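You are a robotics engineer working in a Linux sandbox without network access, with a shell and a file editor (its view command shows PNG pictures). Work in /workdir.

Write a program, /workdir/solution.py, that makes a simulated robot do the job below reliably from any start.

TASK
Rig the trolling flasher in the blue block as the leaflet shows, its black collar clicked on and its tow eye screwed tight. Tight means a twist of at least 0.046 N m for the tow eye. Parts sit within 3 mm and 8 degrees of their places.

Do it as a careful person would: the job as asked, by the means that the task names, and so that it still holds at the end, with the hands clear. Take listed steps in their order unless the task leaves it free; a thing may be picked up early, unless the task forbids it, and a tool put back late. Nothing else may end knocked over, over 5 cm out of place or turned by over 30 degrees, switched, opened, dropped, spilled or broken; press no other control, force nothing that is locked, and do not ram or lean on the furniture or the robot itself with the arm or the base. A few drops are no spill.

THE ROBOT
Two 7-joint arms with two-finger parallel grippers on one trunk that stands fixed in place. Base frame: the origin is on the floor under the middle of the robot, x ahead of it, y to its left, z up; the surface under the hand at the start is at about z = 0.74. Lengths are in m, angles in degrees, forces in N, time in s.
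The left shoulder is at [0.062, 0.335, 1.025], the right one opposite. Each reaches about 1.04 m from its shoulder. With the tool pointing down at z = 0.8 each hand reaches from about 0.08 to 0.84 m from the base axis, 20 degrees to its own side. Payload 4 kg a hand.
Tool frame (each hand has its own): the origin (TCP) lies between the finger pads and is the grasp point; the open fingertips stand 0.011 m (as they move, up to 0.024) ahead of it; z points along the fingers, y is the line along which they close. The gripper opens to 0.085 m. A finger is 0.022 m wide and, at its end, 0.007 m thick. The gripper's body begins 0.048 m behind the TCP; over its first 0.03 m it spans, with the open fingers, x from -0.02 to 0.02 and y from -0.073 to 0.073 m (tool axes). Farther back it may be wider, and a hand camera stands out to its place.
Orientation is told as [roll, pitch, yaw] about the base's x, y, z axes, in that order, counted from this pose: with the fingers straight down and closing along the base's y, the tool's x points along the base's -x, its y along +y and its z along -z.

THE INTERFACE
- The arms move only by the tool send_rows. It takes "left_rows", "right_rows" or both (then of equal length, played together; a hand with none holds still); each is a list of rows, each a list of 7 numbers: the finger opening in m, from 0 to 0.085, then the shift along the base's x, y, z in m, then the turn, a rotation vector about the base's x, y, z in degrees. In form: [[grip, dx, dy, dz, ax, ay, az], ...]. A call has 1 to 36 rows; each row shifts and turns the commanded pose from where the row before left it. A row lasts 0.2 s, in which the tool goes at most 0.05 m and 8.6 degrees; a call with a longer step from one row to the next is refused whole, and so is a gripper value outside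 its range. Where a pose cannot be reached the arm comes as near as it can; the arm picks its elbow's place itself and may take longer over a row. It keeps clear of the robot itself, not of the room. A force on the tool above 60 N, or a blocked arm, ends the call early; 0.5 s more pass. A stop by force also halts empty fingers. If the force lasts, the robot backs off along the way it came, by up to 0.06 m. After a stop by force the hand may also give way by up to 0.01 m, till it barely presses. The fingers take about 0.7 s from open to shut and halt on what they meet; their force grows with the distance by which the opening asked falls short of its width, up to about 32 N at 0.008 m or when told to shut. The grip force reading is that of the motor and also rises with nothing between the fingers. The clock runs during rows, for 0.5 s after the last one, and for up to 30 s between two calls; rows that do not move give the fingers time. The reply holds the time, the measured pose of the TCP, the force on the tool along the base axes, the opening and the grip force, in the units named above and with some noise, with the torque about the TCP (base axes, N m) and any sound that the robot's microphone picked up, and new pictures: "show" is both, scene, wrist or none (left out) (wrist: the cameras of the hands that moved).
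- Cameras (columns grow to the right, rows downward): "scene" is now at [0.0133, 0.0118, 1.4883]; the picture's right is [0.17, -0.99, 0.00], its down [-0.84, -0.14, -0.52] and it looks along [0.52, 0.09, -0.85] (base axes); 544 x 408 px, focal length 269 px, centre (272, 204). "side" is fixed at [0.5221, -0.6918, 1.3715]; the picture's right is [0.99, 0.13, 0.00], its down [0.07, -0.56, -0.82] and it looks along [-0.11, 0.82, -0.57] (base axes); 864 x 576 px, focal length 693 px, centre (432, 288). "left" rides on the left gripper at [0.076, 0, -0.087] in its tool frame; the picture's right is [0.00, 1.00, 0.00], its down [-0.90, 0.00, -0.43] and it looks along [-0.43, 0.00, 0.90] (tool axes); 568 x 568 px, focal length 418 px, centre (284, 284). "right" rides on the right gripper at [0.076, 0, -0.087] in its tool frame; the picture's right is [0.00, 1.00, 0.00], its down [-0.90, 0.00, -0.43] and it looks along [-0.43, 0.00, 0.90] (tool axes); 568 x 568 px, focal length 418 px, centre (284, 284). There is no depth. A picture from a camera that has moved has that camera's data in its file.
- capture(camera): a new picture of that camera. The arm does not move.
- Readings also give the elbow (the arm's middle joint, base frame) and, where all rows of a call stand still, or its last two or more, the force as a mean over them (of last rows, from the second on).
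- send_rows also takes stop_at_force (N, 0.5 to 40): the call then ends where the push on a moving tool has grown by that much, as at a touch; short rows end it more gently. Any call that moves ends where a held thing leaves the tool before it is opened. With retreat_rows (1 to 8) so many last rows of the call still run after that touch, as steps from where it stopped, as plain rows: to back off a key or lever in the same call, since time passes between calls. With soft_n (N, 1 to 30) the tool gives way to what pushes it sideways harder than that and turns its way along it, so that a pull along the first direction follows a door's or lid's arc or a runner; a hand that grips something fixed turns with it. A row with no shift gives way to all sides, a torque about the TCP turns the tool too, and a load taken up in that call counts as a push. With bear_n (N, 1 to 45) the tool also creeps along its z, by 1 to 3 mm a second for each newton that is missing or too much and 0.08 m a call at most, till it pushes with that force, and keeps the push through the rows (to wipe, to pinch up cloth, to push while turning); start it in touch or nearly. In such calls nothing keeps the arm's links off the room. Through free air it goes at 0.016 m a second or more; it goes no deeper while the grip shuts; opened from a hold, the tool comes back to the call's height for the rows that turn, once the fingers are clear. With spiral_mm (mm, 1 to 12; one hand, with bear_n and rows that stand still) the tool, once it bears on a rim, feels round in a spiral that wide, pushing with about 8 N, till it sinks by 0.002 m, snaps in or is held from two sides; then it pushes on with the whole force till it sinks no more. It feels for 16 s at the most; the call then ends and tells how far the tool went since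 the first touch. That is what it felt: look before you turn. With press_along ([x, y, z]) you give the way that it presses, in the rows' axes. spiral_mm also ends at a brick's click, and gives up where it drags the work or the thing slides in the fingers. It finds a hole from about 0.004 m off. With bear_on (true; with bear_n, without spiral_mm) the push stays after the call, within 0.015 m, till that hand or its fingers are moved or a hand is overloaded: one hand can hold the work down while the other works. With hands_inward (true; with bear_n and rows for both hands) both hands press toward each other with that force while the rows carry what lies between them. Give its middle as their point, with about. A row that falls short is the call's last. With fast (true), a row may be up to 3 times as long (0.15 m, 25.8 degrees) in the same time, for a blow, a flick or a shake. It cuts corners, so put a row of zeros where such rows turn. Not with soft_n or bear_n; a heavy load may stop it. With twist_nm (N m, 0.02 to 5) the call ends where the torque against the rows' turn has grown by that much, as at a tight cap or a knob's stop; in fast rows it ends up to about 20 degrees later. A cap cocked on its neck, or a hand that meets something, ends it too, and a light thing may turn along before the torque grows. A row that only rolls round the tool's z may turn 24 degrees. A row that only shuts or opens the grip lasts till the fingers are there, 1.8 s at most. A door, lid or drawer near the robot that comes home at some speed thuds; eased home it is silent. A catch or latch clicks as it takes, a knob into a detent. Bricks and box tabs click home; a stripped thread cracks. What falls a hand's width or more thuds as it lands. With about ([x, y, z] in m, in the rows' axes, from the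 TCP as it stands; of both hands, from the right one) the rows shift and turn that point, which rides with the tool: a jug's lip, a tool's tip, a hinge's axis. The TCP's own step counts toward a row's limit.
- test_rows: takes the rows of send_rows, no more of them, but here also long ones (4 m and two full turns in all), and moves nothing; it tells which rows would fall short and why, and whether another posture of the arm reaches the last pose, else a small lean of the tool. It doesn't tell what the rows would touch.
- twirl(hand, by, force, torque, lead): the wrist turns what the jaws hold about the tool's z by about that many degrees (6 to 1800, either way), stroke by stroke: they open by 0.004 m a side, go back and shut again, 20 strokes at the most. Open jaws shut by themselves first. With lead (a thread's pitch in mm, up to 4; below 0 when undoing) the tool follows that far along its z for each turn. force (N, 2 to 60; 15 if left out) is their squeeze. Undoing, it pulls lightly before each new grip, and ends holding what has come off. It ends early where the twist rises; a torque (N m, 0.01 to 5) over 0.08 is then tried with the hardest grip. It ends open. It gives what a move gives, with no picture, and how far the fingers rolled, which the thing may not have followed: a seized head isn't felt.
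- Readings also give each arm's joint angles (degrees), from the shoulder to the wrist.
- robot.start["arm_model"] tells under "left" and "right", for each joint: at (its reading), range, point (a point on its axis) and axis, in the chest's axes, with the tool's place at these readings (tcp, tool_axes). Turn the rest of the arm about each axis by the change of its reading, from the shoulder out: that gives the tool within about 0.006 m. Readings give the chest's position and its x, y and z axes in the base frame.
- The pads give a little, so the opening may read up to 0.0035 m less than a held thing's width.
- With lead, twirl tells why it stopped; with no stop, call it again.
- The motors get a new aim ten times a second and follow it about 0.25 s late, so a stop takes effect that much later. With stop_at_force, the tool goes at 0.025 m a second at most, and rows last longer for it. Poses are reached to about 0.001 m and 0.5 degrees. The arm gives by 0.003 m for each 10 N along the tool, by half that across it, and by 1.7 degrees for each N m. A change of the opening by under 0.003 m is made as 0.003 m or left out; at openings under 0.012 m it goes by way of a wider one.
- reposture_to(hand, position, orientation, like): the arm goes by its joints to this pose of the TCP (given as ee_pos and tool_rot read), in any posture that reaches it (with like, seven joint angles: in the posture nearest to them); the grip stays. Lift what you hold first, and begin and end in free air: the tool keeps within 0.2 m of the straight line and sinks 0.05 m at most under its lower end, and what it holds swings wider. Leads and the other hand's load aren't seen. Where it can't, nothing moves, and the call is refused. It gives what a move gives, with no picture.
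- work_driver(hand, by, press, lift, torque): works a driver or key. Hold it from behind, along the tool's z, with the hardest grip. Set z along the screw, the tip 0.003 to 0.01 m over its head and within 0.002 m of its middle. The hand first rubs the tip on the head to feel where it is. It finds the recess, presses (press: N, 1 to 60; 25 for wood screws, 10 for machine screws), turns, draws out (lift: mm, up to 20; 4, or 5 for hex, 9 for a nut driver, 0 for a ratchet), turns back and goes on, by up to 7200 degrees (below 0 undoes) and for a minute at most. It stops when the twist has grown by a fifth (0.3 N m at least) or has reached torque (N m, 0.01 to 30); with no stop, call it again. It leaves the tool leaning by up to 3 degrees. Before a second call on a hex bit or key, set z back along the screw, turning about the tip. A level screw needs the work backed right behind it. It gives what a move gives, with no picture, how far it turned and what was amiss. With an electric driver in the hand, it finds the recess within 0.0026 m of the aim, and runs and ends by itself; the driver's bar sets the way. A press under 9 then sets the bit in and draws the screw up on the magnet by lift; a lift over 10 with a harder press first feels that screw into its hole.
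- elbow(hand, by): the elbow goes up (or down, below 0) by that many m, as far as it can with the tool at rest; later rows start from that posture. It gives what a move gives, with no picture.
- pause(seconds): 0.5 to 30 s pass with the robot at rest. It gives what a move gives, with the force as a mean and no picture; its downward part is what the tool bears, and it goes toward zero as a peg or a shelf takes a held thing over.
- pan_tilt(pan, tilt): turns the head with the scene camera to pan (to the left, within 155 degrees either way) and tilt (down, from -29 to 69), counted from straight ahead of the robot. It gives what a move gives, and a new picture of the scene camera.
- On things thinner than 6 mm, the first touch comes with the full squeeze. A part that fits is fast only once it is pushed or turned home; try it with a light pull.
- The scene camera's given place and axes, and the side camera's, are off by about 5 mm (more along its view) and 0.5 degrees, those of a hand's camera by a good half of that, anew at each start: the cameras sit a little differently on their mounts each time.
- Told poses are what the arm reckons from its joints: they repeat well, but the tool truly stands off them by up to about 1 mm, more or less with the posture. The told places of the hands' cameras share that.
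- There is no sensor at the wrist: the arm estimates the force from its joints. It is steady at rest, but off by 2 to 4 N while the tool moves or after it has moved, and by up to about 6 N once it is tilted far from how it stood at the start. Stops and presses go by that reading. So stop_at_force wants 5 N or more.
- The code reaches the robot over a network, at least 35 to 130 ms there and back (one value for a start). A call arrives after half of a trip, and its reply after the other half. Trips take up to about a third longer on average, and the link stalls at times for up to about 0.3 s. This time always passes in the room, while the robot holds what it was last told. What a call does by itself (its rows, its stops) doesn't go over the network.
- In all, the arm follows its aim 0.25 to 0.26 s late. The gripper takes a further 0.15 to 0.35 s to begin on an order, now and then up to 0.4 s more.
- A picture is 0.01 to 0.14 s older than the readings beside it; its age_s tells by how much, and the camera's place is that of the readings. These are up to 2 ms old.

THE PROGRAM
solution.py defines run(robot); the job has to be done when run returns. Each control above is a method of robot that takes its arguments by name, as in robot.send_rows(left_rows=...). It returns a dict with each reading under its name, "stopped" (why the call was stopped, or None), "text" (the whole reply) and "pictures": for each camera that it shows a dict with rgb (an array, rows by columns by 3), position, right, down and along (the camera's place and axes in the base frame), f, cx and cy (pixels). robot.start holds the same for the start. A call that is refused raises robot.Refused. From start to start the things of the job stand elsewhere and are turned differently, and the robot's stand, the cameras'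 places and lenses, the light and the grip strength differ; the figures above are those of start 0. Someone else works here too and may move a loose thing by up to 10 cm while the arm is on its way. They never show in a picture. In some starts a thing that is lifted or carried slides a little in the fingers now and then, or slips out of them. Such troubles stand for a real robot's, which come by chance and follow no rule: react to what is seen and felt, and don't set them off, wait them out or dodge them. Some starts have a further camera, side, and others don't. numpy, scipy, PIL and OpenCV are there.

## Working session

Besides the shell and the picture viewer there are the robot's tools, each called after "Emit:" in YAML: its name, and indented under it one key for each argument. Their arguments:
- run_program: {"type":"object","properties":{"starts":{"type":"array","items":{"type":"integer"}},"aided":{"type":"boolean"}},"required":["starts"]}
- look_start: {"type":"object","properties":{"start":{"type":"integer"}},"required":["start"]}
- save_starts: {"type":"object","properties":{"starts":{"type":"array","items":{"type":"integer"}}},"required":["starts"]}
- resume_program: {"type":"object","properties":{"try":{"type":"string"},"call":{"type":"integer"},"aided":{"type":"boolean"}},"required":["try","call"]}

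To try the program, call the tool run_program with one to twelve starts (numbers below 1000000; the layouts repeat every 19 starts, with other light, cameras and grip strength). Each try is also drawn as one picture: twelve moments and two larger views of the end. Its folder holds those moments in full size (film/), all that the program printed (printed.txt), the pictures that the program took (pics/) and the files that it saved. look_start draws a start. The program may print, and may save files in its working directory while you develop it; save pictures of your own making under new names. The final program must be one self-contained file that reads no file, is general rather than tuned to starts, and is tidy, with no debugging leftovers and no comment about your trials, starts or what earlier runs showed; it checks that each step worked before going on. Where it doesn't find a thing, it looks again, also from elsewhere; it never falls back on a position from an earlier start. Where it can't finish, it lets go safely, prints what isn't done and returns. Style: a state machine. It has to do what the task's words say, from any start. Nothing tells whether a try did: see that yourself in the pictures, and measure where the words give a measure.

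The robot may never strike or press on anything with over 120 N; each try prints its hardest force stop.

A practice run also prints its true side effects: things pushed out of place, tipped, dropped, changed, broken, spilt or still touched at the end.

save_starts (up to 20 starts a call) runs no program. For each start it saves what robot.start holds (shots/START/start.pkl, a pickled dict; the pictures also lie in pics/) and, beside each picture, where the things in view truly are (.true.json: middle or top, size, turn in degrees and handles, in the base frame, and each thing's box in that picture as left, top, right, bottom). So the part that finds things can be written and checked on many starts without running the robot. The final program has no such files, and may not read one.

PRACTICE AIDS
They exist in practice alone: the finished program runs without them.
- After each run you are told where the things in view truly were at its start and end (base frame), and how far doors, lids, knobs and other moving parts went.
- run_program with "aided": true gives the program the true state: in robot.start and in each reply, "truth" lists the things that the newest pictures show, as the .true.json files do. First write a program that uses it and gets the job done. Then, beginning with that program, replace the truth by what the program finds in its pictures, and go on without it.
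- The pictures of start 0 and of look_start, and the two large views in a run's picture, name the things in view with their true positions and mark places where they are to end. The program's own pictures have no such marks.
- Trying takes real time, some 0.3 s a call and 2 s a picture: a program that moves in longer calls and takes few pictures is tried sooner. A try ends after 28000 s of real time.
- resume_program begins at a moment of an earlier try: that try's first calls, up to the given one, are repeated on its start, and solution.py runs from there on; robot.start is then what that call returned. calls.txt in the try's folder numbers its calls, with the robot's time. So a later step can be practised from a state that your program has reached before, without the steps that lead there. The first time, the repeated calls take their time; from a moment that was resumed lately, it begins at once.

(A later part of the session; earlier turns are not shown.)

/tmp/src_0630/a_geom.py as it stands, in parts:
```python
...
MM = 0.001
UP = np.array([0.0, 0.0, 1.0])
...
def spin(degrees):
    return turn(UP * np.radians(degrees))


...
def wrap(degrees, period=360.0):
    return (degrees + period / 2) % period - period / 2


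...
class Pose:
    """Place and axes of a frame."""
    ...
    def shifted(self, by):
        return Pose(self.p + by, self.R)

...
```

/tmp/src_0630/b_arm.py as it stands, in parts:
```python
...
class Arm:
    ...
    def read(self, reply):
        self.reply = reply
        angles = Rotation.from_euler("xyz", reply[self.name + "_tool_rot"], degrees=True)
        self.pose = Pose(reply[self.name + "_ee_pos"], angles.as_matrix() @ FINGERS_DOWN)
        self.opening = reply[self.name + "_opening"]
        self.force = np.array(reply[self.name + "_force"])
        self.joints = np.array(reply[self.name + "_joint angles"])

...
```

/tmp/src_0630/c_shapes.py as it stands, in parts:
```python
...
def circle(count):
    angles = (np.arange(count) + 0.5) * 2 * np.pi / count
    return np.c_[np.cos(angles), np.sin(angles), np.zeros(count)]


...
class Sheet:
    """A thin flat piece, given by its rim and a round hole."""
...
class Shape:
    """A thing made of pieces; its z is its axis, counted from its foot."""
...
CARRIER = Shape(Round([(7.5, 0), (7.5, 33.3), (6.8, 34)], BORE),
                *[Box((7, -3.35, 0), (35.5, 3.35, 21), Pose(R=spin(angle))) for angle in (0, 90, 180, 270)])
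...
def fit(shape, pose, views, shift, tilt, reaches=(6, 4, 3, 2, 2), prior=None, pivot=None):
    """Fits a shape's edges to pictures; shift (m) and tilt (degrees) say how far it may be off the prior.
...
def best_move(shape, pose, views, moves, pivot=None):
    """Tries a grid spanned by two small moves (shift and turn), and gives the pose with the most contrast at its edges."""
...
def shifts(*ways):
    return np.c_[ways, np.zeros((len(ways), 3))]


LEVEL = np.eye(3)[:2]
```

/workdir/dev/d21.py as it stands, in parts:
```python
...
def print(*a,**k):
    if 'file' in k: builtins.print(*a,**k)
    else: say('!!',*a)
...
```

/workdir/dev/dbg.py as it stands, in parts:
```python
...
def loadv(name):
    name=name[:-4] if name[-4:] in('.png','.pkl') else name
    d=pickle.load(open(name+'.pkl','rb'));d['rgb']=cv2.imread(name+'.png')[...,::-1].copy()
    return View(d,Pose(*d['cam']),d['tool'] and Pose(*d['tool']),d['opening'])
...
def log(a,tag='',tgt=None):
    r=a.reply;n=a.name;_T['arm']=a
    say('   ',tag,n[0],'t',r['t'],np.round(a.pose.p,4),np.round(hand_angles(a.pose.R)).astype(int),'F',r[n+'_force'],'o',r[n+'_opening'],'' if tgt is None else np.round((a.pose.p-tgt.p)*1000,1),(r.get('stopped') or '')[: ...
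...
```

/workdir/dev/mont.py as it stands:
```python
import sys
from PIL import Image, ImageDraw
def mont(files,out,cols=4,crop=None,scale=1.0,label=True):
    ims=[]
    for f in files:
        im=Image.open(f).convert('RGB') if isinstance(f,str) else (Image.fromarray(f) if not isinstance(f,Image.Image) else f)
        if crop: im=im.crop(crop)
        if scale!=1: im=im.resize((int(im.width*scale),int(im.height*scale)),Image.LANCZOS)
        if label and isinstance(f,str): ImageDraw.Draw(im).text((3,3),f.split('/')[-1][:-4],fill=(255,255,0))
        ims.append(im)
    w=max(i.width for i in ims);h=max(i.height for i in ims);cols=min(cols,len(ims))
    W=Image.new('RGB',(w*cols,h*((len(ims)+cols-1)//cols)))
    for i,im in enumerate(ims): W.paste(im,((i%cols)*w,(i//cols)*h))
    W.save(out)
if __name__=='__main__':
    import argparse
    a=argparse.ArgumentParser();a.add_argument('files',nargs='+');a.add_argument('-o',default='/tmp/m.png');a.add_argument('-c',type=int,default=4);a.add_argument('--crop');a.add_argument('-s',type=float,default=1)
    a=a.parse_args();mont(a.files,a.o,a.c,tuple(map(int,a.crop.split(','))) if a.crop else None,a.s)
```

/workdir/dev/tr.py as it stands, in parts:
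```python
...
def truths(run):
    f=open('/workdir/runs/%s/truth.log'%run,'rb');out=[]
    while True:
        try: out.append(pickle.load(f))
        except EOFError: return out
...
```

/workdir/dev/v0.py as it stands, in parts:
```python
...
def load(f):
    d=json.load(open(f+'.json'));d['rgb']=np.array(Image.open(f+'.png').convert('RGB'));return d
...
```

View /tmp/m.png

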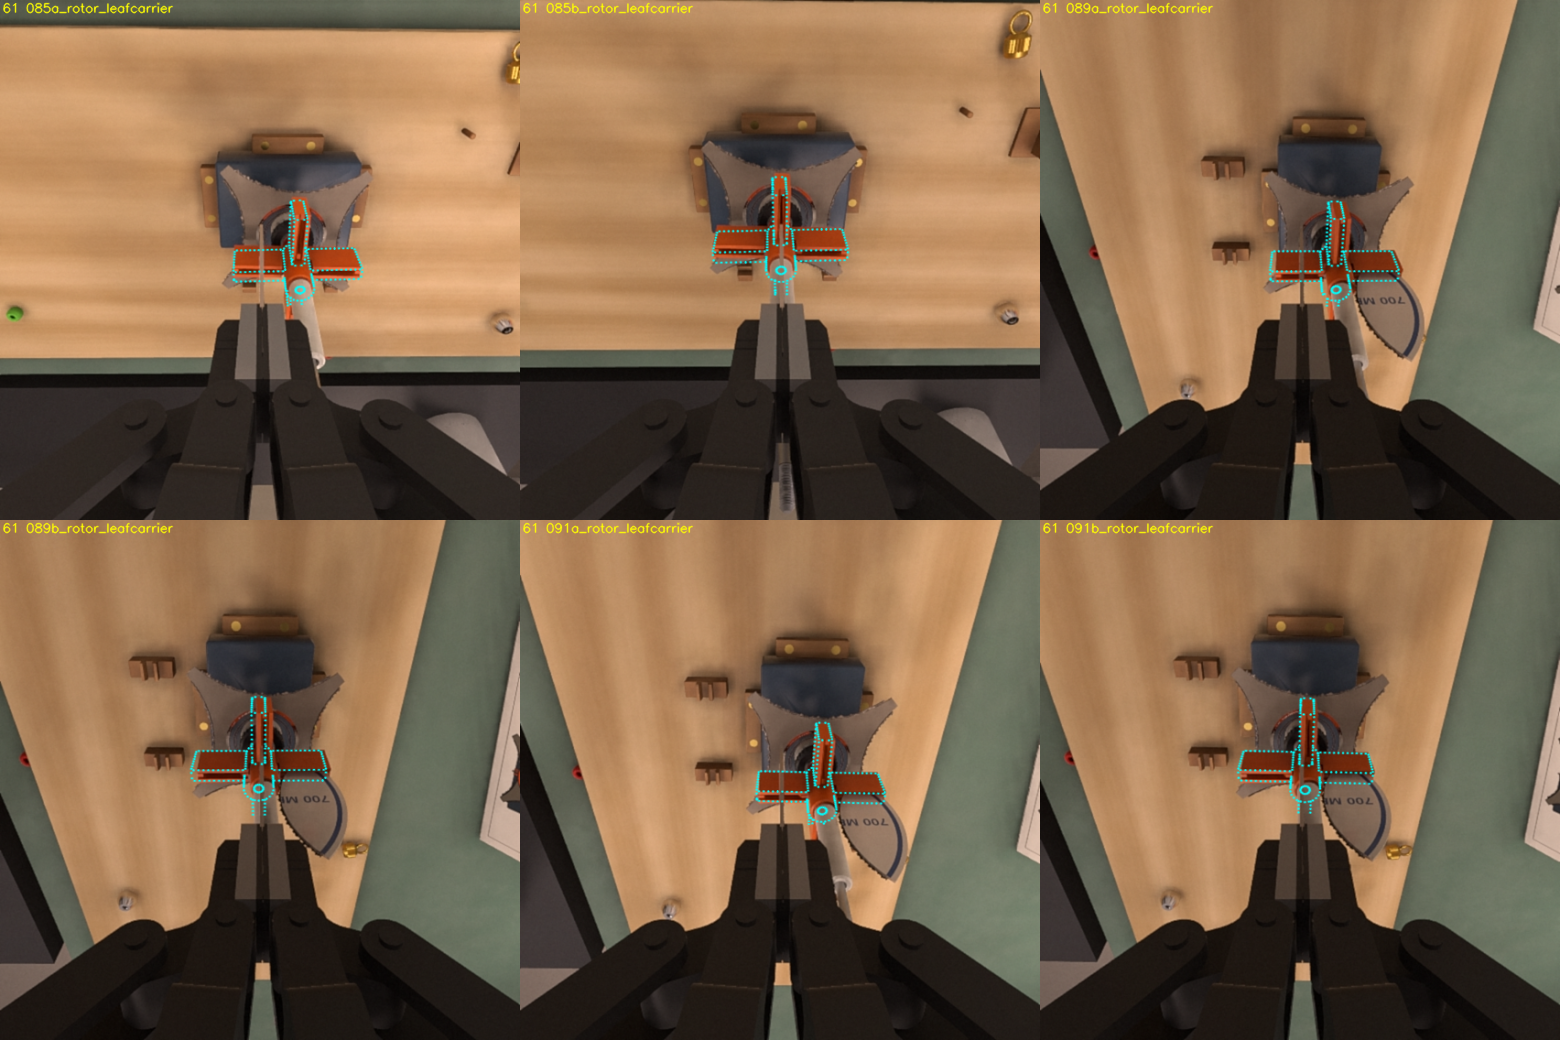

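```bash
cd /workdir && cat > dev/trotor3.py <<'EOF'
exec(open('/workdir/dev/env.py').read())
import time
cases=pickle.load(open('/tmp/rotor_cases.pkl','rb'))
def mk(w,a=11.5,b=33): return Shape(*CARRIER.pieces[:5],*[Sheet([(a,-w),(b,-w),(b,w),(a,w)],Pose(UP*21*MM,spin(k))) for k in (0,90,180,270)])
C2=mk(float(sys.argv[1])) if float(sys.argv[1]) else CARRIER
res=[];t0=time.time()
for st,n,fs,pr,T,nl,sh in cases:
    views=[loadv(f) for f in fs];prior=Pose(*pr).shifted(-UP*.0015);pivot=UP*.021
    turned = best_move(C2, prior, views, np.array([[0, 0, 0, 0, 0, 0.7], [0, 0, 0.001, 0, 0, 0]]), pivot)
    starts=[best_move(C2,p,views,shifts(*LEVEL*.005),pivot) for p in (prior,turned)]
    if len(sys.argv)>2: starts+=[prior.shifted(o) for o in circle(6)*.0025]
    fits=[fit(C2,p,views,[.002,.002,.0005],[.5,.5,5],(4,3,2,2),pivot=pivot) for p in starts]
    P,s=max(fits,key=lambda e:e[1])
    side=views[1].tool.R[:,1];rad=np.cross(UP,side)
    row=[(P(CARRIER.middle)-T['centre'])@w/MM for w in (side,rad,UP)]+[wrap(P.yaw-T['yaw'],90),s];res.append(row)
    if abs(row[0])>1.2 or abs(row[3])>2: print(st,n,np.round(row,2))
res=np.array(res);print(len(res),(time.time()-t0)/len(res));print(res.mean(0));print(res.std(0));print(res.min(0));print(res.max(0))
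EOF
python3 dev/trotor3.py 1.7 & python3 dev/trotor3.py 0 > /tmp/o0; wait; echo; cat /tmp/o0
```

```text
61 113 [-1.22  0.44 -0.17 -1.32  0.6 ]
63 089 [ 1.4  -0.44 -0.45 -0.13  0.59]
61 0.32168442304017114
[-0.0755 -0.1252  0.165  -0.2492  0.5999]
[0.5983 0.4651 0.454  0.5816 0.0422]
[-1.2176 -1.4719 -0.6241 -1.4112  0.4347]
[1.3997 0.848  1.0218 1.1702 0.667 ]

63 089 [ 1.37 -0.46 -0.71 -0.12  0.55]
61 0.26201532316989584
[-0.1037 -0.0841  0.0417 -0.1936  0.5886]
[0.5498 0.4571 0.5206 0.8099 0.0452]
[-1.1204 -1.4374 -1.3189 -1.7605  0.4614]
[1.3685 0.9793 1.3107 1.562  0.6753]
```

```bash
cd /workdir && sed -i 's/.shifted(-UP\*.0015)//; s/\[.002,.002,.0005\]/[.002,.002,.0012]/' dev/trotor3.py && python3 dev/trotor3.py 1.7; grep -h "lowered to" runs/022_start*/log.txt | awk '{print $3,$4}' | sort -n | awk '{k=$1; a[k]=a[k]" "$2} END{for(k in a) print k,a[k]}' | sort -n | cut -c1-220
```

```text
61 103 [-1.32  0.32  0.62 -0.55  0.61]
61 105 [-1.3  -0.01  0.37 -0.78  0.61]
61 111 [-1.22  0.4  -0.13 -0.85  0.59]
61 113 [-1.22  0.53 -0.03 -1.33  0.6 ]
61 117 [-1.23  0.79  0.66 -0.89  0.58]
63 089 [ 1.4  -0.21 -0.07 -0.19  0.59]
61 0.28412471833776254
[-0.1063 -0.0454  0.3228 -0.2303  0.5999]
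[0.6083 0.4477 0.4894 0.5535 0.0413]
[-1.3236 -1.3076 -0.8422 -1.3294  0.445 ]
[1.3964 0.7913 1.1914 1.7302 0.6676]
20.0:  0.2 182.9 3.0 3.0 3.6 3.7 3.7 3.8 4.0 4.0 4.0 4.3 4.7 43.3
36.0:  3.7 3.7 3.9 4.3 4.5 4.6 4.7 4.7 4.8 5.0 5.0 7.0
43.0:  -0.1 -0.6 -0.6 -0.6 -0.7 -0.7 -0.7 -0.8 -1.0 -1.1 -1.2 161.9
46.0:  2.4 2.7 2.9 3.0 3.3 3.4 3.5 3.5 3.6 3.8 4.0 4.6
54.2:  0.9 1.5 1.8 1.8 10.7 12.1 2.0 2.4 2.5 2.5 3.0 3.1 4.8 6.2
55.4:  11.4 11.8 4.8 5.2 5.2 5.3 5.3 5.7 5.8 6.1 6.2 6.4 6.8 6.8
59.0:  -0.1 -0.5 -1.7 -1.8 0.2 0.6 0.8 1.0 1.1 1.4 1.4 1.4
63.8:  2.7 2.8 3.1 3.4 3.7 4.2 4.3 4.3 4.4 4.5 4.7 5.5
69.0:  -0.1 -0.2 -0.4 -1.2 0.2 0.2 0.4 0.4 0.5 0.6 0.8 1.2
73.8:  1.3 1.4 1.4 1.8 1.8 2.7 2.7 3.2 3.3 3.9 4.2 6.5
77.2:  -0.3 -0.3 -0.3 -0.5 -0.7 -0.7 -0.7 -1.0 -1.0 -1.0 -1.1 -1.2
78.4:  -1.1 -1.7 -1.7 -1.8 -1.8 -2.2 -2.3 0.3 0.7 0.7 0.9 1.1
86.8:  -0.0 -0.1 -0.2 -0.2 -0.3 -0.6 -0.7 -0.7 -0.9 -1.0 0.1 0.7
96.8:  -0.2 -0.4 -0.4 -0.6 -0.7 -0.7 -0.7 -0.8 -0.9 -1.2 -1.4 0.9
107.8:  0.9 1.7 1.7 2.0 2.1 2.3 2.5 2.7 2.8 3.2 3.4 3.6
130.8:  -0.0 -0.1 -0.2 -0.4 -0.6 -0.6 -0.7 -0.8 -0.9 -1.0 -1.0 0.1
153.2:  1.6 1.6 1.8 2.0 2.1 2.4 2.6 2.7 2.8 3.2
172.2:  3.4 3.6 4.0 4.0 4.0 4.1 4.3 5.1 5.4 6.7
176.2:  -0.2 -0.3 -0.5 -0.5 -0.5 -0.5 -0.9 -0.9 0.9 0.9
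182.2:  3.1 4.0 4.3 4.4 4.4 4.9 4.9 5.1 6.8 7.7
195.2:  -0.1 -0.1 -0.1 -0.3 -0.5 -0.9 -0.9 -0.9 0.2 0.4
197.2:  12.5 12.6 12.7 12.7 13.1 13.1 13.1 13.3 13.3 13.4 13.4 13.4 13.5 13.5 13.6 2.5 2.8 3.1 3.5 3.7 3.8 3.8 4.9 7.7
205.2:  -0.2 -0.3 -0.4 -0.5 -0.6 -0.7 -1.1 0.0 0.1 0.1
209.0:  -0.0 -0.0 -0.0 -0.0 -0.0 -0.0 -0.1 -0.1 -0.1 -0.1 -0.1 -0.1 -0.1 -0.1 -0.2 -0.2 -0.2 -0.2 -0.2 -0.2 -0.2 -0.2 -0.2 -0.2 -0.2 -0.2 -0.2 -0.3 -0.3 -0.3 -0.3 -0.3 -0.3 -0.3 -0.3 -0.3 -0.3 -0.3 -0.3 -0.3 -0.3 -0.3 -0
211.0:  5.0 7.1 7.7 7.8 7.9 8.1 8.2 8.9 9.3
```

```bash
cd /workdir && grep -n -A32 "start_eye" runs/022_start60/log.txt | cut -c1-250 | head -80; grep -A20 "== ck.*tighten" runs/022_start62/log.txt | cut -c1-250
```

```text
354:== ck 504 start_eye 17 tow eye t 1139.3
355-#144 shaft rod [ 0.53   -0.0898  0.9855] lean 1.8 yaw 90.1 d [ 6.5  0.9 -0.1] rot [-0.2  1.7  0. ] share 0.718 TRUE err [-0.4 -0.3  1. ] tilt 1 yaw 90.0
356-#145 slid tow eye [-0.0003  0.      0.0206] lean 178.1 yaw -90.2 d [-0.   0.   0.2] rot [-0.   0.  -0.1] share 0.662 
357-#146 held tow eye [-0.0002  0.      0.0204] lean 178.3 yaw -90.2 d [0.1 0.  0.1] rot [-0.1 -0.1 -0.1] share 0.654 
358-    lowered to 211.0: 8.9 short r t 1152.9 [ 0.5319 -0.0896  1.0098] [28 -2] F [-1.5, 1.1, -0.2] o 0.0127  stopped in row 13 (right hand): the forc 
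359-#147 ontip tow eye [ 0.5311 -0.0898  0.9894] lean 0.5 yaw 118.0  share 0.000 
360-== ck 513 tighten 17 tow eye t 1153.9
361-    twirl r t 1174.0 [ 0.5318 -0.0893  1.0097] [-32  -1] F [-0.2, 0.8, -0.9] o 0.0195   fingers rolled: 240.0 | strokes: 3
362-    twirl r t 1194.2 [ 0.5308 -0.0886  1.0099] [-92   0] F [-0.7, 0.5, 0.3] o 0.0195   fingers rolled: 240.0 | strokes: 3
363-    twirl r t 1214.4 [ 0.5301 -0.0898  1.0098] [-153    2] F [-1.6, -0.4, 0.4] o 0.0195   fingers rolled: 240.0 | strokes: 2
364-    twirl r t 1244.0 [ 0.5298 -0.0898  1.0098] [-33  -2] F [-0.1, 0.6, 0.6] o 0.0195   fingers rolled: 240.0 | strokes: 3
365-    twirl r t 1264.2 [ 0.5308 -0.0892  1.0093] [-92   1] F [-1.3, 1.2, -0.1] o 0.0195   fingers rolled: 240.0 | strokes: 3
366-    twirl r t 1284.2 [ 0.5317 -0.0895  1.0093] [-153    2] F [-1.0, 1.2, -0.3] o 0.0195   fingers rolled: 240.0 | strokes: 2
367-    twirl r t 1313.6 [ 0.5315 -0.0892  1.0092] [-33  -1] F [-0.6, 1.7, -0.5] o 0.0195   fingers rolled: 240.0 | strokes: 3
368-    twirl r t 1334.0 [ 0.5321 -0.0886  1.0106] [-93   1] F [-1.0, 0.9, -1.0] o 0.0208   fingers rolled: 240.0 | strokes: 3
369-    [STOP 522] the grip shut on nothing [0.0609, 0.3349, 1.4459] [0.2501, -0.1971, 1.3759]
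370-    twirl r t 1364.2 [ 0.529  -0.0879  1.0133] [-84   0] F [-2.1, -0.2, -0.8] o 0.0053  the grip shut on nothing fingers rolled: 201.0 | strokes: 2
371-!! Step 18: the tow eye has come off the shaft.
372-== ck 522 recover 17 tow eye t 1364.2
373-== ck 525 survey 17 tow eye t 1367.9
374-#148 kept tow eye [0.4944 0.0488 0.7663] lean 0.0 yaw 89.2  share 0.042 
375-#149 survey tow eye [ 0.5416 -0.0322  0.7653] lean 0.0 yaw 133.8  share 0.307 
376-#150 kept tow eye [ 0.5416 -0.0322  0.7653] lean 0.0 yaw 133.8  share 0.314 
377-#151 survey tow eye [ 0.5432 -0.032   0.7639] lean 94.1 yaw -74.1  share 0.308 
378-== ck 563 next_part 17 tow eye t 1440.9
379-== ck 563 approach 17 tow eye t 1440.9
380-#152 located tow eye [ 0.5432 -0.032   0.7639] lean 94.1 yaw -74.1 d [0. 0. 0.] rot [0. 0. 0.] share 0.000 
381-!! Step 18: the tow eye is not where it was.
382-== ck 568 recover 17 tow eye t 1466.4
383-== ck 571 survey 17 tow eye t 1470.8
384-#153 survey tow eye [ 0.5059 -0.0331  0.7651] lean 0.0 yaw 131.5  share 0.334 
385-#154 kept tow eye [ 0.5059 -0.0331  0.7651] lean 0.0 yaw 131.5  share 0.340 
386-#155 survey tow eye [ 0.5061 -0.0319  0.7635] lean 89.2 yaw -62.9  share 0.337 
== ck 520 tighten 17 tow eye t 1228.1
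    twirl l t 1248.4 [0.4819 0.0609 1.0091] [-93   0] F [0.3, -2.4, -0.6] o 0.0194   fingers rolled: 240.0 | strokes: 3
    twirl l t 1269.1 [0.4819 0.061  1.0092] [-153    1] F [2.6, -0.4, 0.2] o 0.0194   fingers rolled: 240.0 | strokes: 3
    twirl l t 1288.8 [0.4806 0.0615 1.0088] [147   2] F [3.3, -0.3, -0.4] o 0.0191   fingers rolled: 240.0 | strokes: 2
    twirl l t 1319.3 [0.4809 0.0615 1.0081] [-93  -1] F [2.0, -0.1, -0.2] o 0.0194   fingers rolled: 240.0 | strokes: 3
    twirl l t 1340.1 [0.4816 0.0613 1.0072] [-153    1] F [3.0, -0.1, -0.7] o 0.0194   fingers rolled: 240.0 | strokes: 3
    twirl l t 1360.5 [0.4815 0.0626 1.007 ] [147   2] F [2.3, -1.3, 0.3] o 0.0194   fingers rolled: 240.0 | strokes: 2
    twirl l t 1390.3 [0.4825 0.0631 1.0068] [-93  -1] F [1.6, -1.6, 0.2] o 0.0191   fingers rolled: 240.0 | strokes: 3
    twirl l t 1411.3 [0.4815 0.0633 1.0068] [-154    1] F [2.4, 0.4, -0.8] o 0.0194   fingers rolled: 240.0 | strokes: 3
    [STOP 529] the twist at the wrist rose to the torque asked for [0.285, 0.2937, 1.3788] [0.0591, -0.335, 1.446]
    twirl l t 1439.2 [0.4807 0.064  1.0065] [-157    1] F [3.0, -1.3, 0.9] o 0.0194  the twist at the wrist rose to the torqu fingers rolled: 202.0 | strokes: 3
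    [STOP 530] the twist at the wrist rose to the torque asked for [0.288, 0.2982, 1.3769] [0.0591, -0.335, 1.446]
    twirl l t 1450.8 [0.4809 0.0637 1.0066] [-165    1] F [0.7, -1.7, 2.3] o 0.0194  the twist at the wrist rose to the torqu fingers rolled: 2.0 | strokes: 2
#145 tight tow eye [0.4805 0.0604 0.9862] lean 1.7 yaw 90.0  share 0.003 
== ck 533 next_part 18 tow eye t 1455.7
== ck 533 finish 18 tow eye t 1455.7
!! The flasher is rigged.
```

```bash
cd /workdir && cat dev/tr.py; cat > /tmp/y.py <<'EOF'
import sys,glob;sys.path.insert(0,'/workdir/dev')
from tr import truths
for d in sorted(glob.glob('/workdir/runs/022_start*')):
    TR=truths(d.split('/')[-1]);last=None;out=[]
    for n,t,T in TR:
        s=[x for x in T if x['name']=='disc star' and x['centre'][2]>.81 and x['centre'][2]<.83];c=[x for x in T if x['name']=='leaf carrier' and .85<x['centre'][2]<.86]
        if s and c:
            v=(round((s[0]['yaw']+45)%90-45),round((c[0]['yaw']+45)%90-45))
            if v!=last: out.append('%d:%d/%d'%(t,*v));last=v
    print(d[-2:],' '.join(out))
    print('   ',[l.split()[1]+'@'+l.split()[4] for l in open(d+'/log.txt') if 'turned' in l], [l.split()[-1] for l in open(d+'/log.txt') if 'start_eye' in l or 'finish' in l])
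EOF
python3 /tmp/y.py; grep -B3 -A6 "182.9 short\|43.3 short" runs/022_start*/log.txt | cut -c1-220
```

```text
import pickle,sys
def truths(run):
    f=open('/workdir/runs/%s/truth.log'%run,'rb');out=[]
    while True:
        try: out.append(pickle.load(f))
        except EOFError: return out
if __name__=='__main__':
    last={}
    for n,t,tr in truths(sys.argv[1]):
        if len(sys.argv)>3 and not int(sys.argv[3])<=n<=int(sys.argv[4]): continue
        for x in tr:
            if sys.argv[2] in x['name']:
                s=str({k:v for k,v in x.items() if k in('name','centre','top','tilt','yaw')})
                if s not in last: print(n,t,s)
                last[s]=1
57 526:0/0 692:-11/32 739:-11/-43 759:-11/-42 788:-9/-1 942:-9/-2 1124:-9/-1 1133:-9/-2 1228:-9/-1 1626:-11/-3
    ['-60@688.1', '-77@734.6', '42@784.2'] ['1369.8', '1626.0']
58 942:0/1 1056:0/0 1106:-4/-30 1154:1/29 1196:0/1 1218:0/2
    ['-29@1101.9', '60@1149.8', '-28@1192.6'] ['1705.0']
59 520:0/-1 708:0/-2 1436:-1/-3
    [] ['1185.8', '1436.2']
60 614:0/-2 712:0/0 877:-1/0 968:0/0 984:-1/0 1379:-3/-2 1741:-2/-1
    ['2@707.8'] ['1139.3', '1893.5']
61 533:-2/-1 658:-2/1 697:-2/0 733:-2/-1 785:-2/0 844:-2/1 916:-2/2 1010:-1/2
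    [] ['996.1']
62 603:-4/1 731:-6/-13 818:4/29 878:1/2 905:2/2 1056:3/3 1228:3/4 1455:3/3
    ['-17@726.2', '43@814.0', '-29@873.8'] ['1212.7', '1455.7']
63 563:3/0 677:3/-1 804:3/0
    [] ['1110.6', '1352.9']
64 664:0/-2 921:0/-1
    ['3@867.1', '3@916.6'] ['1241.0', '1482.7']
65 710:-2/0 829:-2/1 844:-2/0 912:-2/1 962:-2/2 1533:-3/2
    [] ['1279.9', '1533.4']
66 752:1/-3 825:0/-3 928:1/13 981:-1/-44 1024:3/-2 1050:3/-3 1132:2/-3 1614:0/-5
    ['3@872.1', '17@923.9', '-57@977.1', '44@1019.4'] ['1355.8', '1614.8']
67 523:-2/1 748:-21/32 794:-30/-44 844:-28/1
    ['-60@744.3', '-77@789.7', '43@839.8'] ['1058.4', '1302.9']
68 620:0/3 689:-1/3 743:-1/2 822:-1/3 904:-1/4 921:0/4
    ['-2@739.2'] ['986.0']
runs/022_start58/log.txt-#030 entered keel weight [0.5281 0.0093 0.9797] lean 1.0 yaw 20.2  share 0.000 TRUE err [-0.9 -1.7 -4.3] tilt 6 yaw 95.0
runs/022_start58/log.txt-== ck 76 seat 1 keel weight t 175.1
runs/022_start58/log.txt-    lowered to 43.0: 161.9 short l t 176.4 [0.5235 0.0226 0.9945] [-70  58] F [1.6, 2.5, -3.7] o 0.018  stopped in row 4 (left hand): the force  
runs/022_start58/log.txt:    lowered to 20.0: 182.9 short l t 178.8 [0.5233 0.0226 0.9925] [-70  58] F [1.0, 2.4, -2.7] o 0.018  stopped in row 6 (left hand): the force  
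runs/022_start58/log.txt:    lowered to 20.0: 43.3 short l t 207.7 [0.5231 0.0237 0.8529] [-70  58] F [-2.1, 2.3, -3.1] o 0.018  stopped in row 17 (left hand): the force 
runs/022_start58/log.txt-    lowered to 20.0: 0.2 short l t 219.6 [0.5211 0.0229 0.8098] [-70  58] F [-1.5, 1.8, 1.2] o 0.018   
runs/022_start58/log.txt-== ck 90 draw_back 1 keel weight t 221.7
runs/022_start58/log.txt-#031 rigged keel weight [0.5249 0.0099 0.7962] lean 0.8 yaw 19.9  share 0.638 TRUE err [-1.1 -0.1  1.2] tilt 1 yaw 96.0
runs/022_start58/log.txt-== ck 92 next_part 2 keel weight t 224.4
runs/022_start58/log.txt-== ck 92 approach 2 green bead t 224.4
runs/022_start58/log.txt-#032 located green bead [ 0.4051 -0.0222  0.7628] lean 0.0 yaw -0.1 d [ 0.4  0.7 -0.7] rot [ 0. -0.  0.] share 0.809 TRUE err [-0.9 -0.2 -0.2] tilt 0 yaw -86.0
```

```bash
cd /workdir && python3 dev/show.py 022:57,67,66 rigged_leafhood,rigged_nosecone,tight -n 9 -c 3 -s 500 -f 2>&1 | tail -3; cat dev/show.py
```

```text
  File "/workdir/dev/mont.py", line 11, in mont
    w=max(i.width for i in ims);h=max(i.height for i in ims);cols=min(cols,len(ims))
ValueError: max() iterable argument is empty
"""show.py RUN glob... : overlays of noted fits"""
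exec(open('/workdir/dev/env.py').read())
import argparse
a=argparse.ArgumentParser();a.add_argument('run');a.add_argument('pats',nargs='+');a.add_argument('-c',type=int,default=6);a.add_argument('-s',type=int,default=300);a.add_argument('-f',action='store_true');a.add_argument('-z',type=float,default=1)
a.add_argument('-n',type=int,default=99);a=a.parse_args();r,_,st=a.run.partition(':');ds=[d for x in (st.split(',') if st else ['*']) for d in sorted(glob.glob('/workdir/runs/%s_start%s'%(r.zfill(3),x)))]
fs=[f for d in ds for f in sorted({f for p in a.pats for f in glob.glob(d+'/v*%s*.fit'%p)})[:a.n]];ims=[]
for f in fs:
    n,p,R,_=pickle.load(open(f,'rb'));v=loadv(f[:-4]);P=Pose(p,R)
    if '_held_' in f: v=v.in_hand()
    sh=Shape(Rod(150,222.5)) if n=='rod' else KINDS[n].shape
    if a.f:
        im=v.rgb.copy()
        for u in seen_edges(sh,P,v)[1]: cv2.circle(im,tuple(np.round(u*16).astype(int)),10,(0,255,255),-1,cv2.LINE_AA,4)
        im=cv2.resize(im,(a.s,a.s),interpolation=cv2.INTER_AREA)
    else:
        if n=='rod': sh.middle=UP*.21;sh.radius=.02
        im=overlay(v,sh,P,s=a.s,half=int(a.z*(min(260,sh.radius*v.f/v.camera.local(P(sh.middle))[2]*1.25)+8)))
    cv2.putText(im,f.split('_start')[1].split('/')[0]+' '+os.path.basename(f)[1:-4],(2,12),0,.42,(255,255,0),1,cv2.LINE_AA);ims.append(im)
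mont(ims,'/tmp/m.png',a.c)
```

View /tmp/m.png

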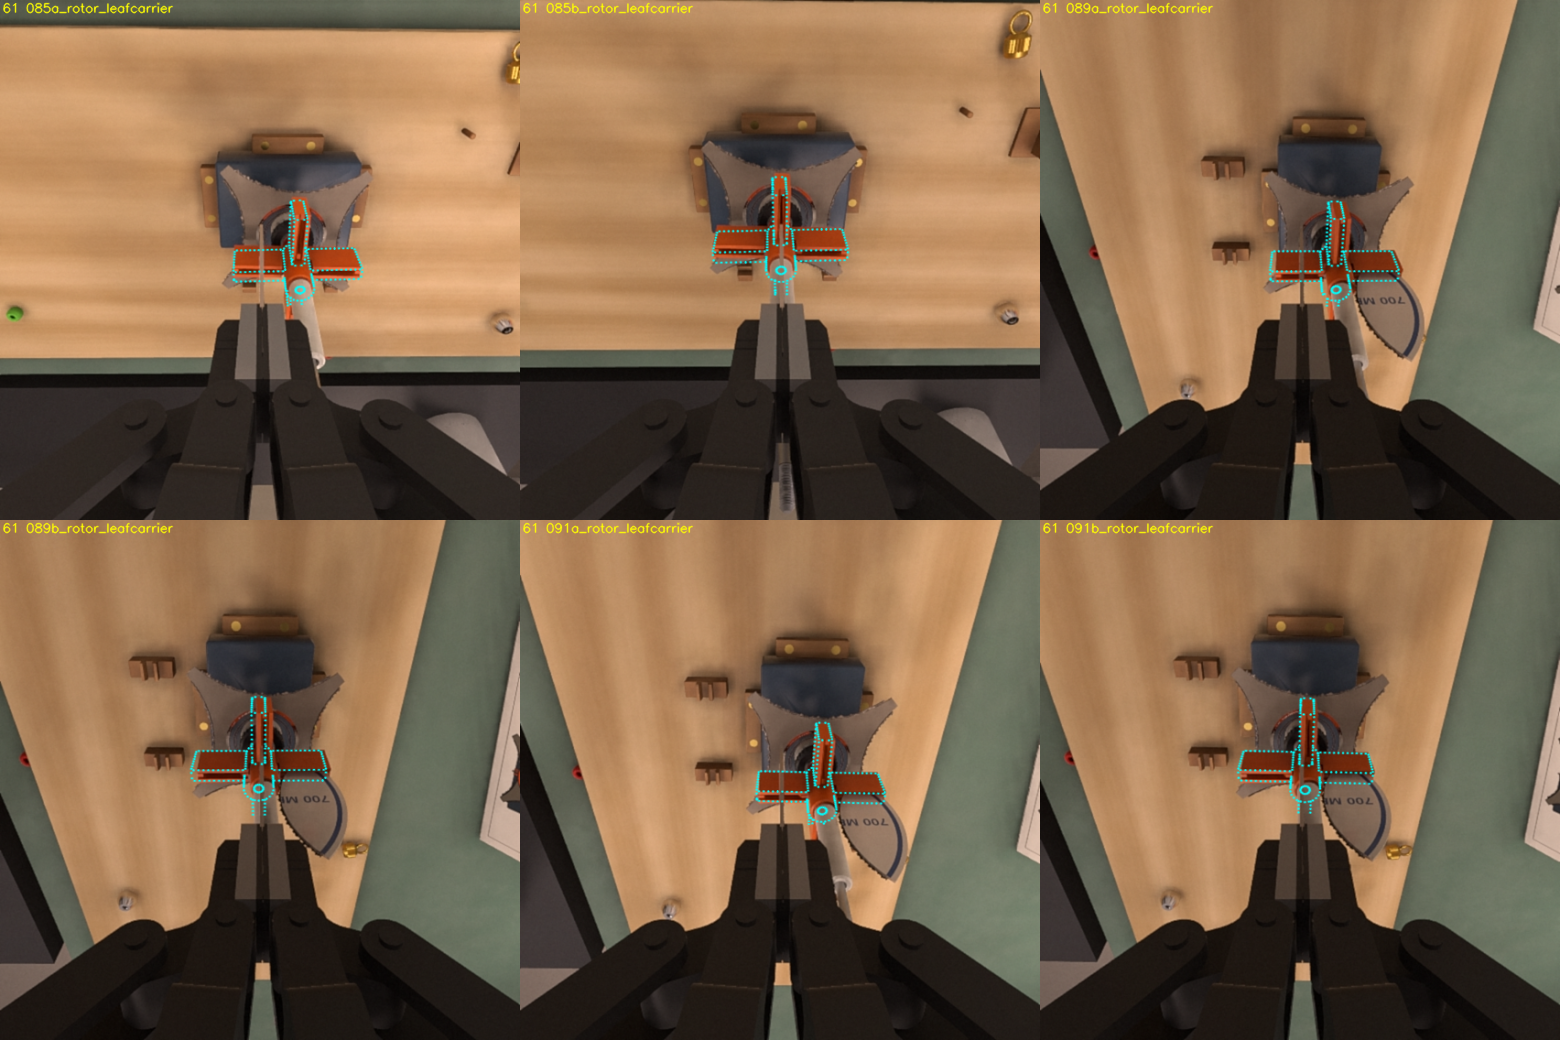

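```bash
cd /workdir && python3 dev/show.py 022:57,67 rigged_leafhood rigged_nosecone tight -n 9 -c 3 -s 500 -f 2>&1 | tail -3
```

```text
(no output)
```

View /tmp/m.png

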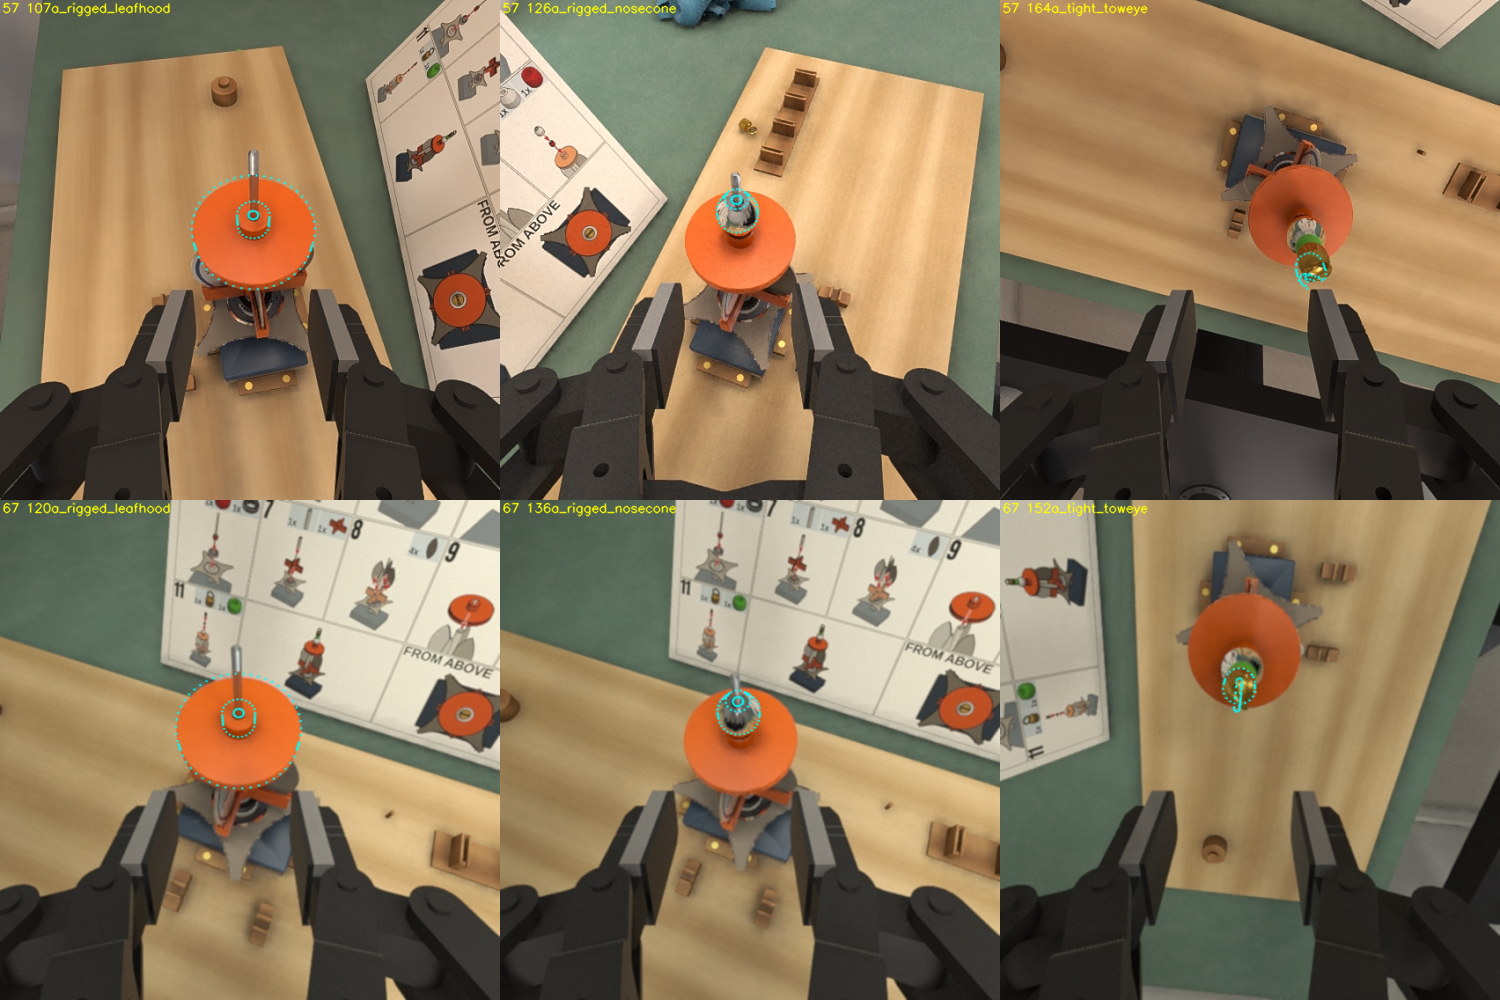

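```bash
cd /workdir && grep -n "located green\|!!" runs/022_start58/log.txt | tail -22 | cut -c1-200; f=$(ls runs/022_start58/v*located_greenbead.png | tail -4); python3 dev/mont.py $f 2>&1 | tail -1; cat dev/mont.py
```

```text
146:#087 located green bead [0.427  0.1131 0.763 ] lean 0.0 yaw -0.1 d [-0.2  0.5 -0. ] rot [ 0.  -0.  31.1] share 0.883 TRUE err [-1.  -0.9 -0. ] tilt 0 yaw -11.0
186:#103 located green bead [ 0.4553 -0.0142  0.763 ] lean 0.0 yaw -0.1 d [-0.  -0.  -0.3] rot [-0.  0. -0.] share 0.863 TRUE err [-1.7 -0.2  0. ] tilt 0 yaw -86.0
188:!! Step 5: there is no way to take the green bead.
207:#118 located green bead [ 0.4555 -0.0145  0.7635] lean 0.0 yaw -0.1 d [ 0.2 -0.3  0.5] rot [ 0.  0. -0.] share 0.852 TRUE err [-1.5 -0.5  0.5] tilt 0 yaw -86.0
209:!! Step 5: there is no way to take the green bead.
228:#133 located green bead [ 0.4554 -0.0142  0.7628] lean 0.0 yaw -0.1 d [-0.1  0.3 -0.7] rot [-0. -0. -0.] share 0.899 TRUE err [-1.6 -0.2 -0.2] tilt 0 yaw -86.0
230:!! Step 5: there is no way to take the green bead.
464:#227 located green bead [ 0.456  -0.0144  0.7627] lean 0.0 yaw -0.0 d [ 0.5 -0.2 -0. ] rot [-0.   0.   0.1] share 0.899 TRUE err [-1.  -1.4 -0.3] tilt 0 yaw -86.0
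466:!! Step 17: there is no way to take the green bead.
473:#230 located green bead [ 0.4562 -0.0133  0.7635] lean 0.0 yaw -0.1 d [0.2 1.1 0.7] rot [ 0.  -0.  -0.1] share 0.919 TRUE err [-0.8 -0.3  0.5] tilt 0 yaw -86.0
475:!! Step 17: there is no way to take the green bead.
482:#233 located green bead [ 0.456  -0.0142  0.763 ] lean 0.0 yaw -0.1 d [-0.2 -0.9 -0.5] rot [-0.  0.  0.] share 0.902 TRUE err [-1.  -1.2 -0. ] tilt 0 yaw -86.0
484:!! Step 17: there is no way to take the green bead.
491:#236 located green bead [ 0.4558 -0.0141  0.7637] lean 0.0 yaw -0.0 d [-0.1  0.1  0.7] rot [-0.   0.   0.1] share 0.864 TRUE err [-1.2 -1.1  0.7] tilt 0 yaw -86.0
493:!! Step 17: there is no way to take the green bead.
500:#239 located green bead [ 0.456  -0.0145  0.7629] lean 0.0 yaw -0.1 d [ 0.1 -0.4 -0.8] rot [-0.  -0.  -0.1] share 0.890 TRUE err [-1.  -1.5 -0.1] tilt 0 yaw -86.0
502:!! Step 17: there is no way to take the green bead.
509:#242 located green bead [ 0.4561 -0.0137  0.7637] lean 0.0 yaw -0.1 d [0.1 0.7 0.8] rot [ 0. -0. -0.] share 0.904 TRUE err [-0.9 -0.7  0.7] tilt 0 yaw -86.0
511:!! Step 17: there is no way to take the green bead.
518:#245 located green bead [ 0.456  -0.0142  0.7634] lean 0.0 yaw -0.1 d [-0.1 -0.4 -0.3] rot [-0.  0.  0.] share 0.919 TRUE err [-1.  -1.2  0.4] tilt 0 yaw -86.0
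520:!! Step 17: there is no way to take the green bead.
522:!! Not done: green bead, tow eye.
import sys
from PIL import Image, ImageDraw
def mont(files,out,cols=4,crop=None,scale=1.0,label=True):
    ims=[]
    for f in files:
        im=Image.open(f).convert('RGB') if isinstance(f,str) else (Image.fromarray(f) if not isinstance(f,Image.Image) else f)
        if crop: im=im.crop(crop)
        if scale!=1: im=im.resize((int(im.width*scale),int(im.height*scale)),Image.LANCZOS)
        if label and isinstance(f,str): ImageDraw.Draw(im).text((3,3),f.split('/')[-1][:-4],fill=(255,255,0))
        ims.append(im)
    w=max(i.width for i in ims);h=max(i.height for i in ims);cols=min(cols,len(ims))
    W=Image.new('RGB',(w*cols,h*((len(ims)+cols-1)//cols)))
    for i,im in enumerate(ims): W.paste(im,((i%cols)*w,(i//cols)*h))
    W.save(out)
if __name__=='__main__':
    import argparse
    a=argparse.ArgumentParser();a.add_argument('files',nargs='+');a.add_argument('-o',default='/tmp/m.png');a.add_argument('-c',type=int,default=4);a.add_argument('--crop');a.add_argument('-s',type=float,default=1)
    a=a.parse_args();mont(a.files,a.o,a.c,tuple(map(int,a.crop.split(','))) if a.crop else None,a.s)
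```

View /tmp/m.png

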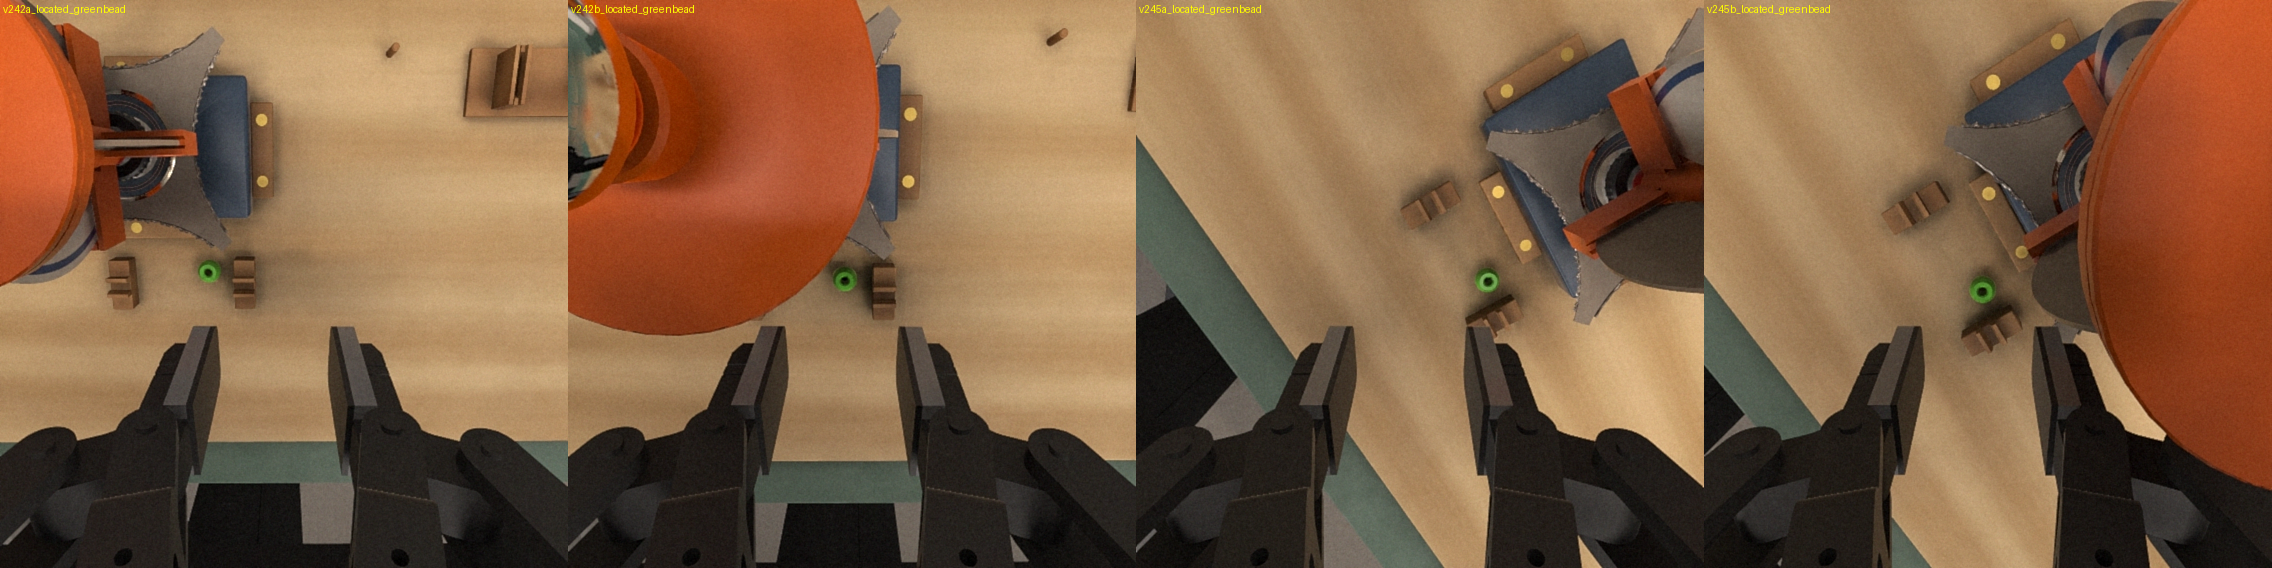

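```bash
cd /workdir && cat dev/kinsim.py; cat dev/kinflat.py | head -60
```

```text
exec(open('/workdir/dev/kinlib.py').read())
for N in map(int,sys.argv[1:]):
    t0=time.time();r,job=make(N)
    state=job.next_part;LOG.clear();n=0
    while state and n<160:
        try:
            if state==job.next_part and len(job.rig)<18: LOG.append('| '+ORDER[len(job.rig)][:7]+':')
            state=state();n+=1
        except Trouble as e:
            LOG.append('\n  TROUBLE %s in %s %s lean %.0f\n'%(e,state.__name__,job.part.middle.round(3),lean(job.part.pose.axis)))
            if state==job.finish or len(job.rig)==0: break
            job.arm.load=None;job.leave(job.arm);job.part.pose=Pose(job.shaft.pose(UP*job.stack_height()),job.shaft.pose.R);job.part.slot=0;state=job.count_in()
    print(N,'%.0fs hops %d'%(time.time()-t0,r.hops),' '.join(LOG).replace('shut ','').replace('settled ','>'),flush=True)
"""kinflat.py leaf|star|shaft seeds... : planner test for a dropped flat part"""
exec(open('/workdir/dev/kinlib.py').read())
what=sys.argv[1]
def forward(job,n):
    while len(job.rig)<n:
        due=sorted([t for t in job.bench.loose if job.is_due(t)],key=lambda t:-job.from_block(t.middle))[0];job.part=due
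        if due.shape is SHAFT: due.pose=Pose(job.block.pose(UP*(BLOCK.height-TAB_DEPTH)),job.block.pose.R);job.shaft=due
        elif due.shape is LEAF: due.slot=len(job.rigged(LEAF));due.pose=job.leaf_seat(due.slot)
        else: due.pose=Pose(job.shaft.pose(UP*job.seat_height()),job.block.pose.R)
        job.count_in()
for seed in map(int,sys.argv[2:]):
    rng=np.random.default_rng(seed);t0=time.time();r,job=make(seed%19);b=job.bench
    forward(job,{'leaf':9+int(rng.integers(4)),'star':4,'shaft':0}[what]);n0=len(job.rig)
    part=sorted([t for t in b.loose if job.is_due(t)],key=lambda t:-job.from_block(t.middle))[0];src=part.middle;part.fallen=True
    while True:
        s=rng.uniform(0,1)**2;xy=src*(1-s)+job.block.pose.p*s+np.r_[rng.normal(0,.04,2),0]
        R={'leaf':spin(rng.uniform(0,360))@pitch(90)@spin(rng.choice([90,-90])),'star':spin(rng.uniform(0,90)),'shaft':spin(rng.normal(-90,25))@pitch(91)@spin(90+rng.uniform(-42,42))}[what]
        part.pose=part.shape.resting(R,xy,BOARD_Z);c=b.cloud(part);c=c[c[:,2]<BOARD_Z+.008]
        if b.inset(xy)>.012 and cKDTree(c[:,:2]).query(part.cloud[:,:2])[0].min()>.004 and job.from_block(xy)>.07: break
    LOG.clear();LOG.append('%s n=%d at %s az %d:'%(what,n0,b.board.local(xy)[:2].round(2),azimuth(part.pose.axis)))
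    if what=='leaf': LOG.append('label' if part.pose.R[2,1]>0 else 'plain')
    job.part=part;state=job.approach;n=0;job.arm=job.arms[0]
    while len(job.rig)==n0 and n<60:
        try:
            nm=state.__name__;t1=time.time();state=state();n+=1
            if nm=='slide_flat': LOG.append('-> %s (%.0fs)'%(b.board.local(part.middle)[:2].round(2),time.time()-t1))
        except Trouble as e:
            LOG.append('\n   TROUBLE %s in %s'%(e,state.__name__));break
    print(seed,'%.0fs'%(time.time()-t0),' '.join(LOG).replace('settled ','>'),'' if len(job.rig)>n0 else 'FAIL',flush=True)
```

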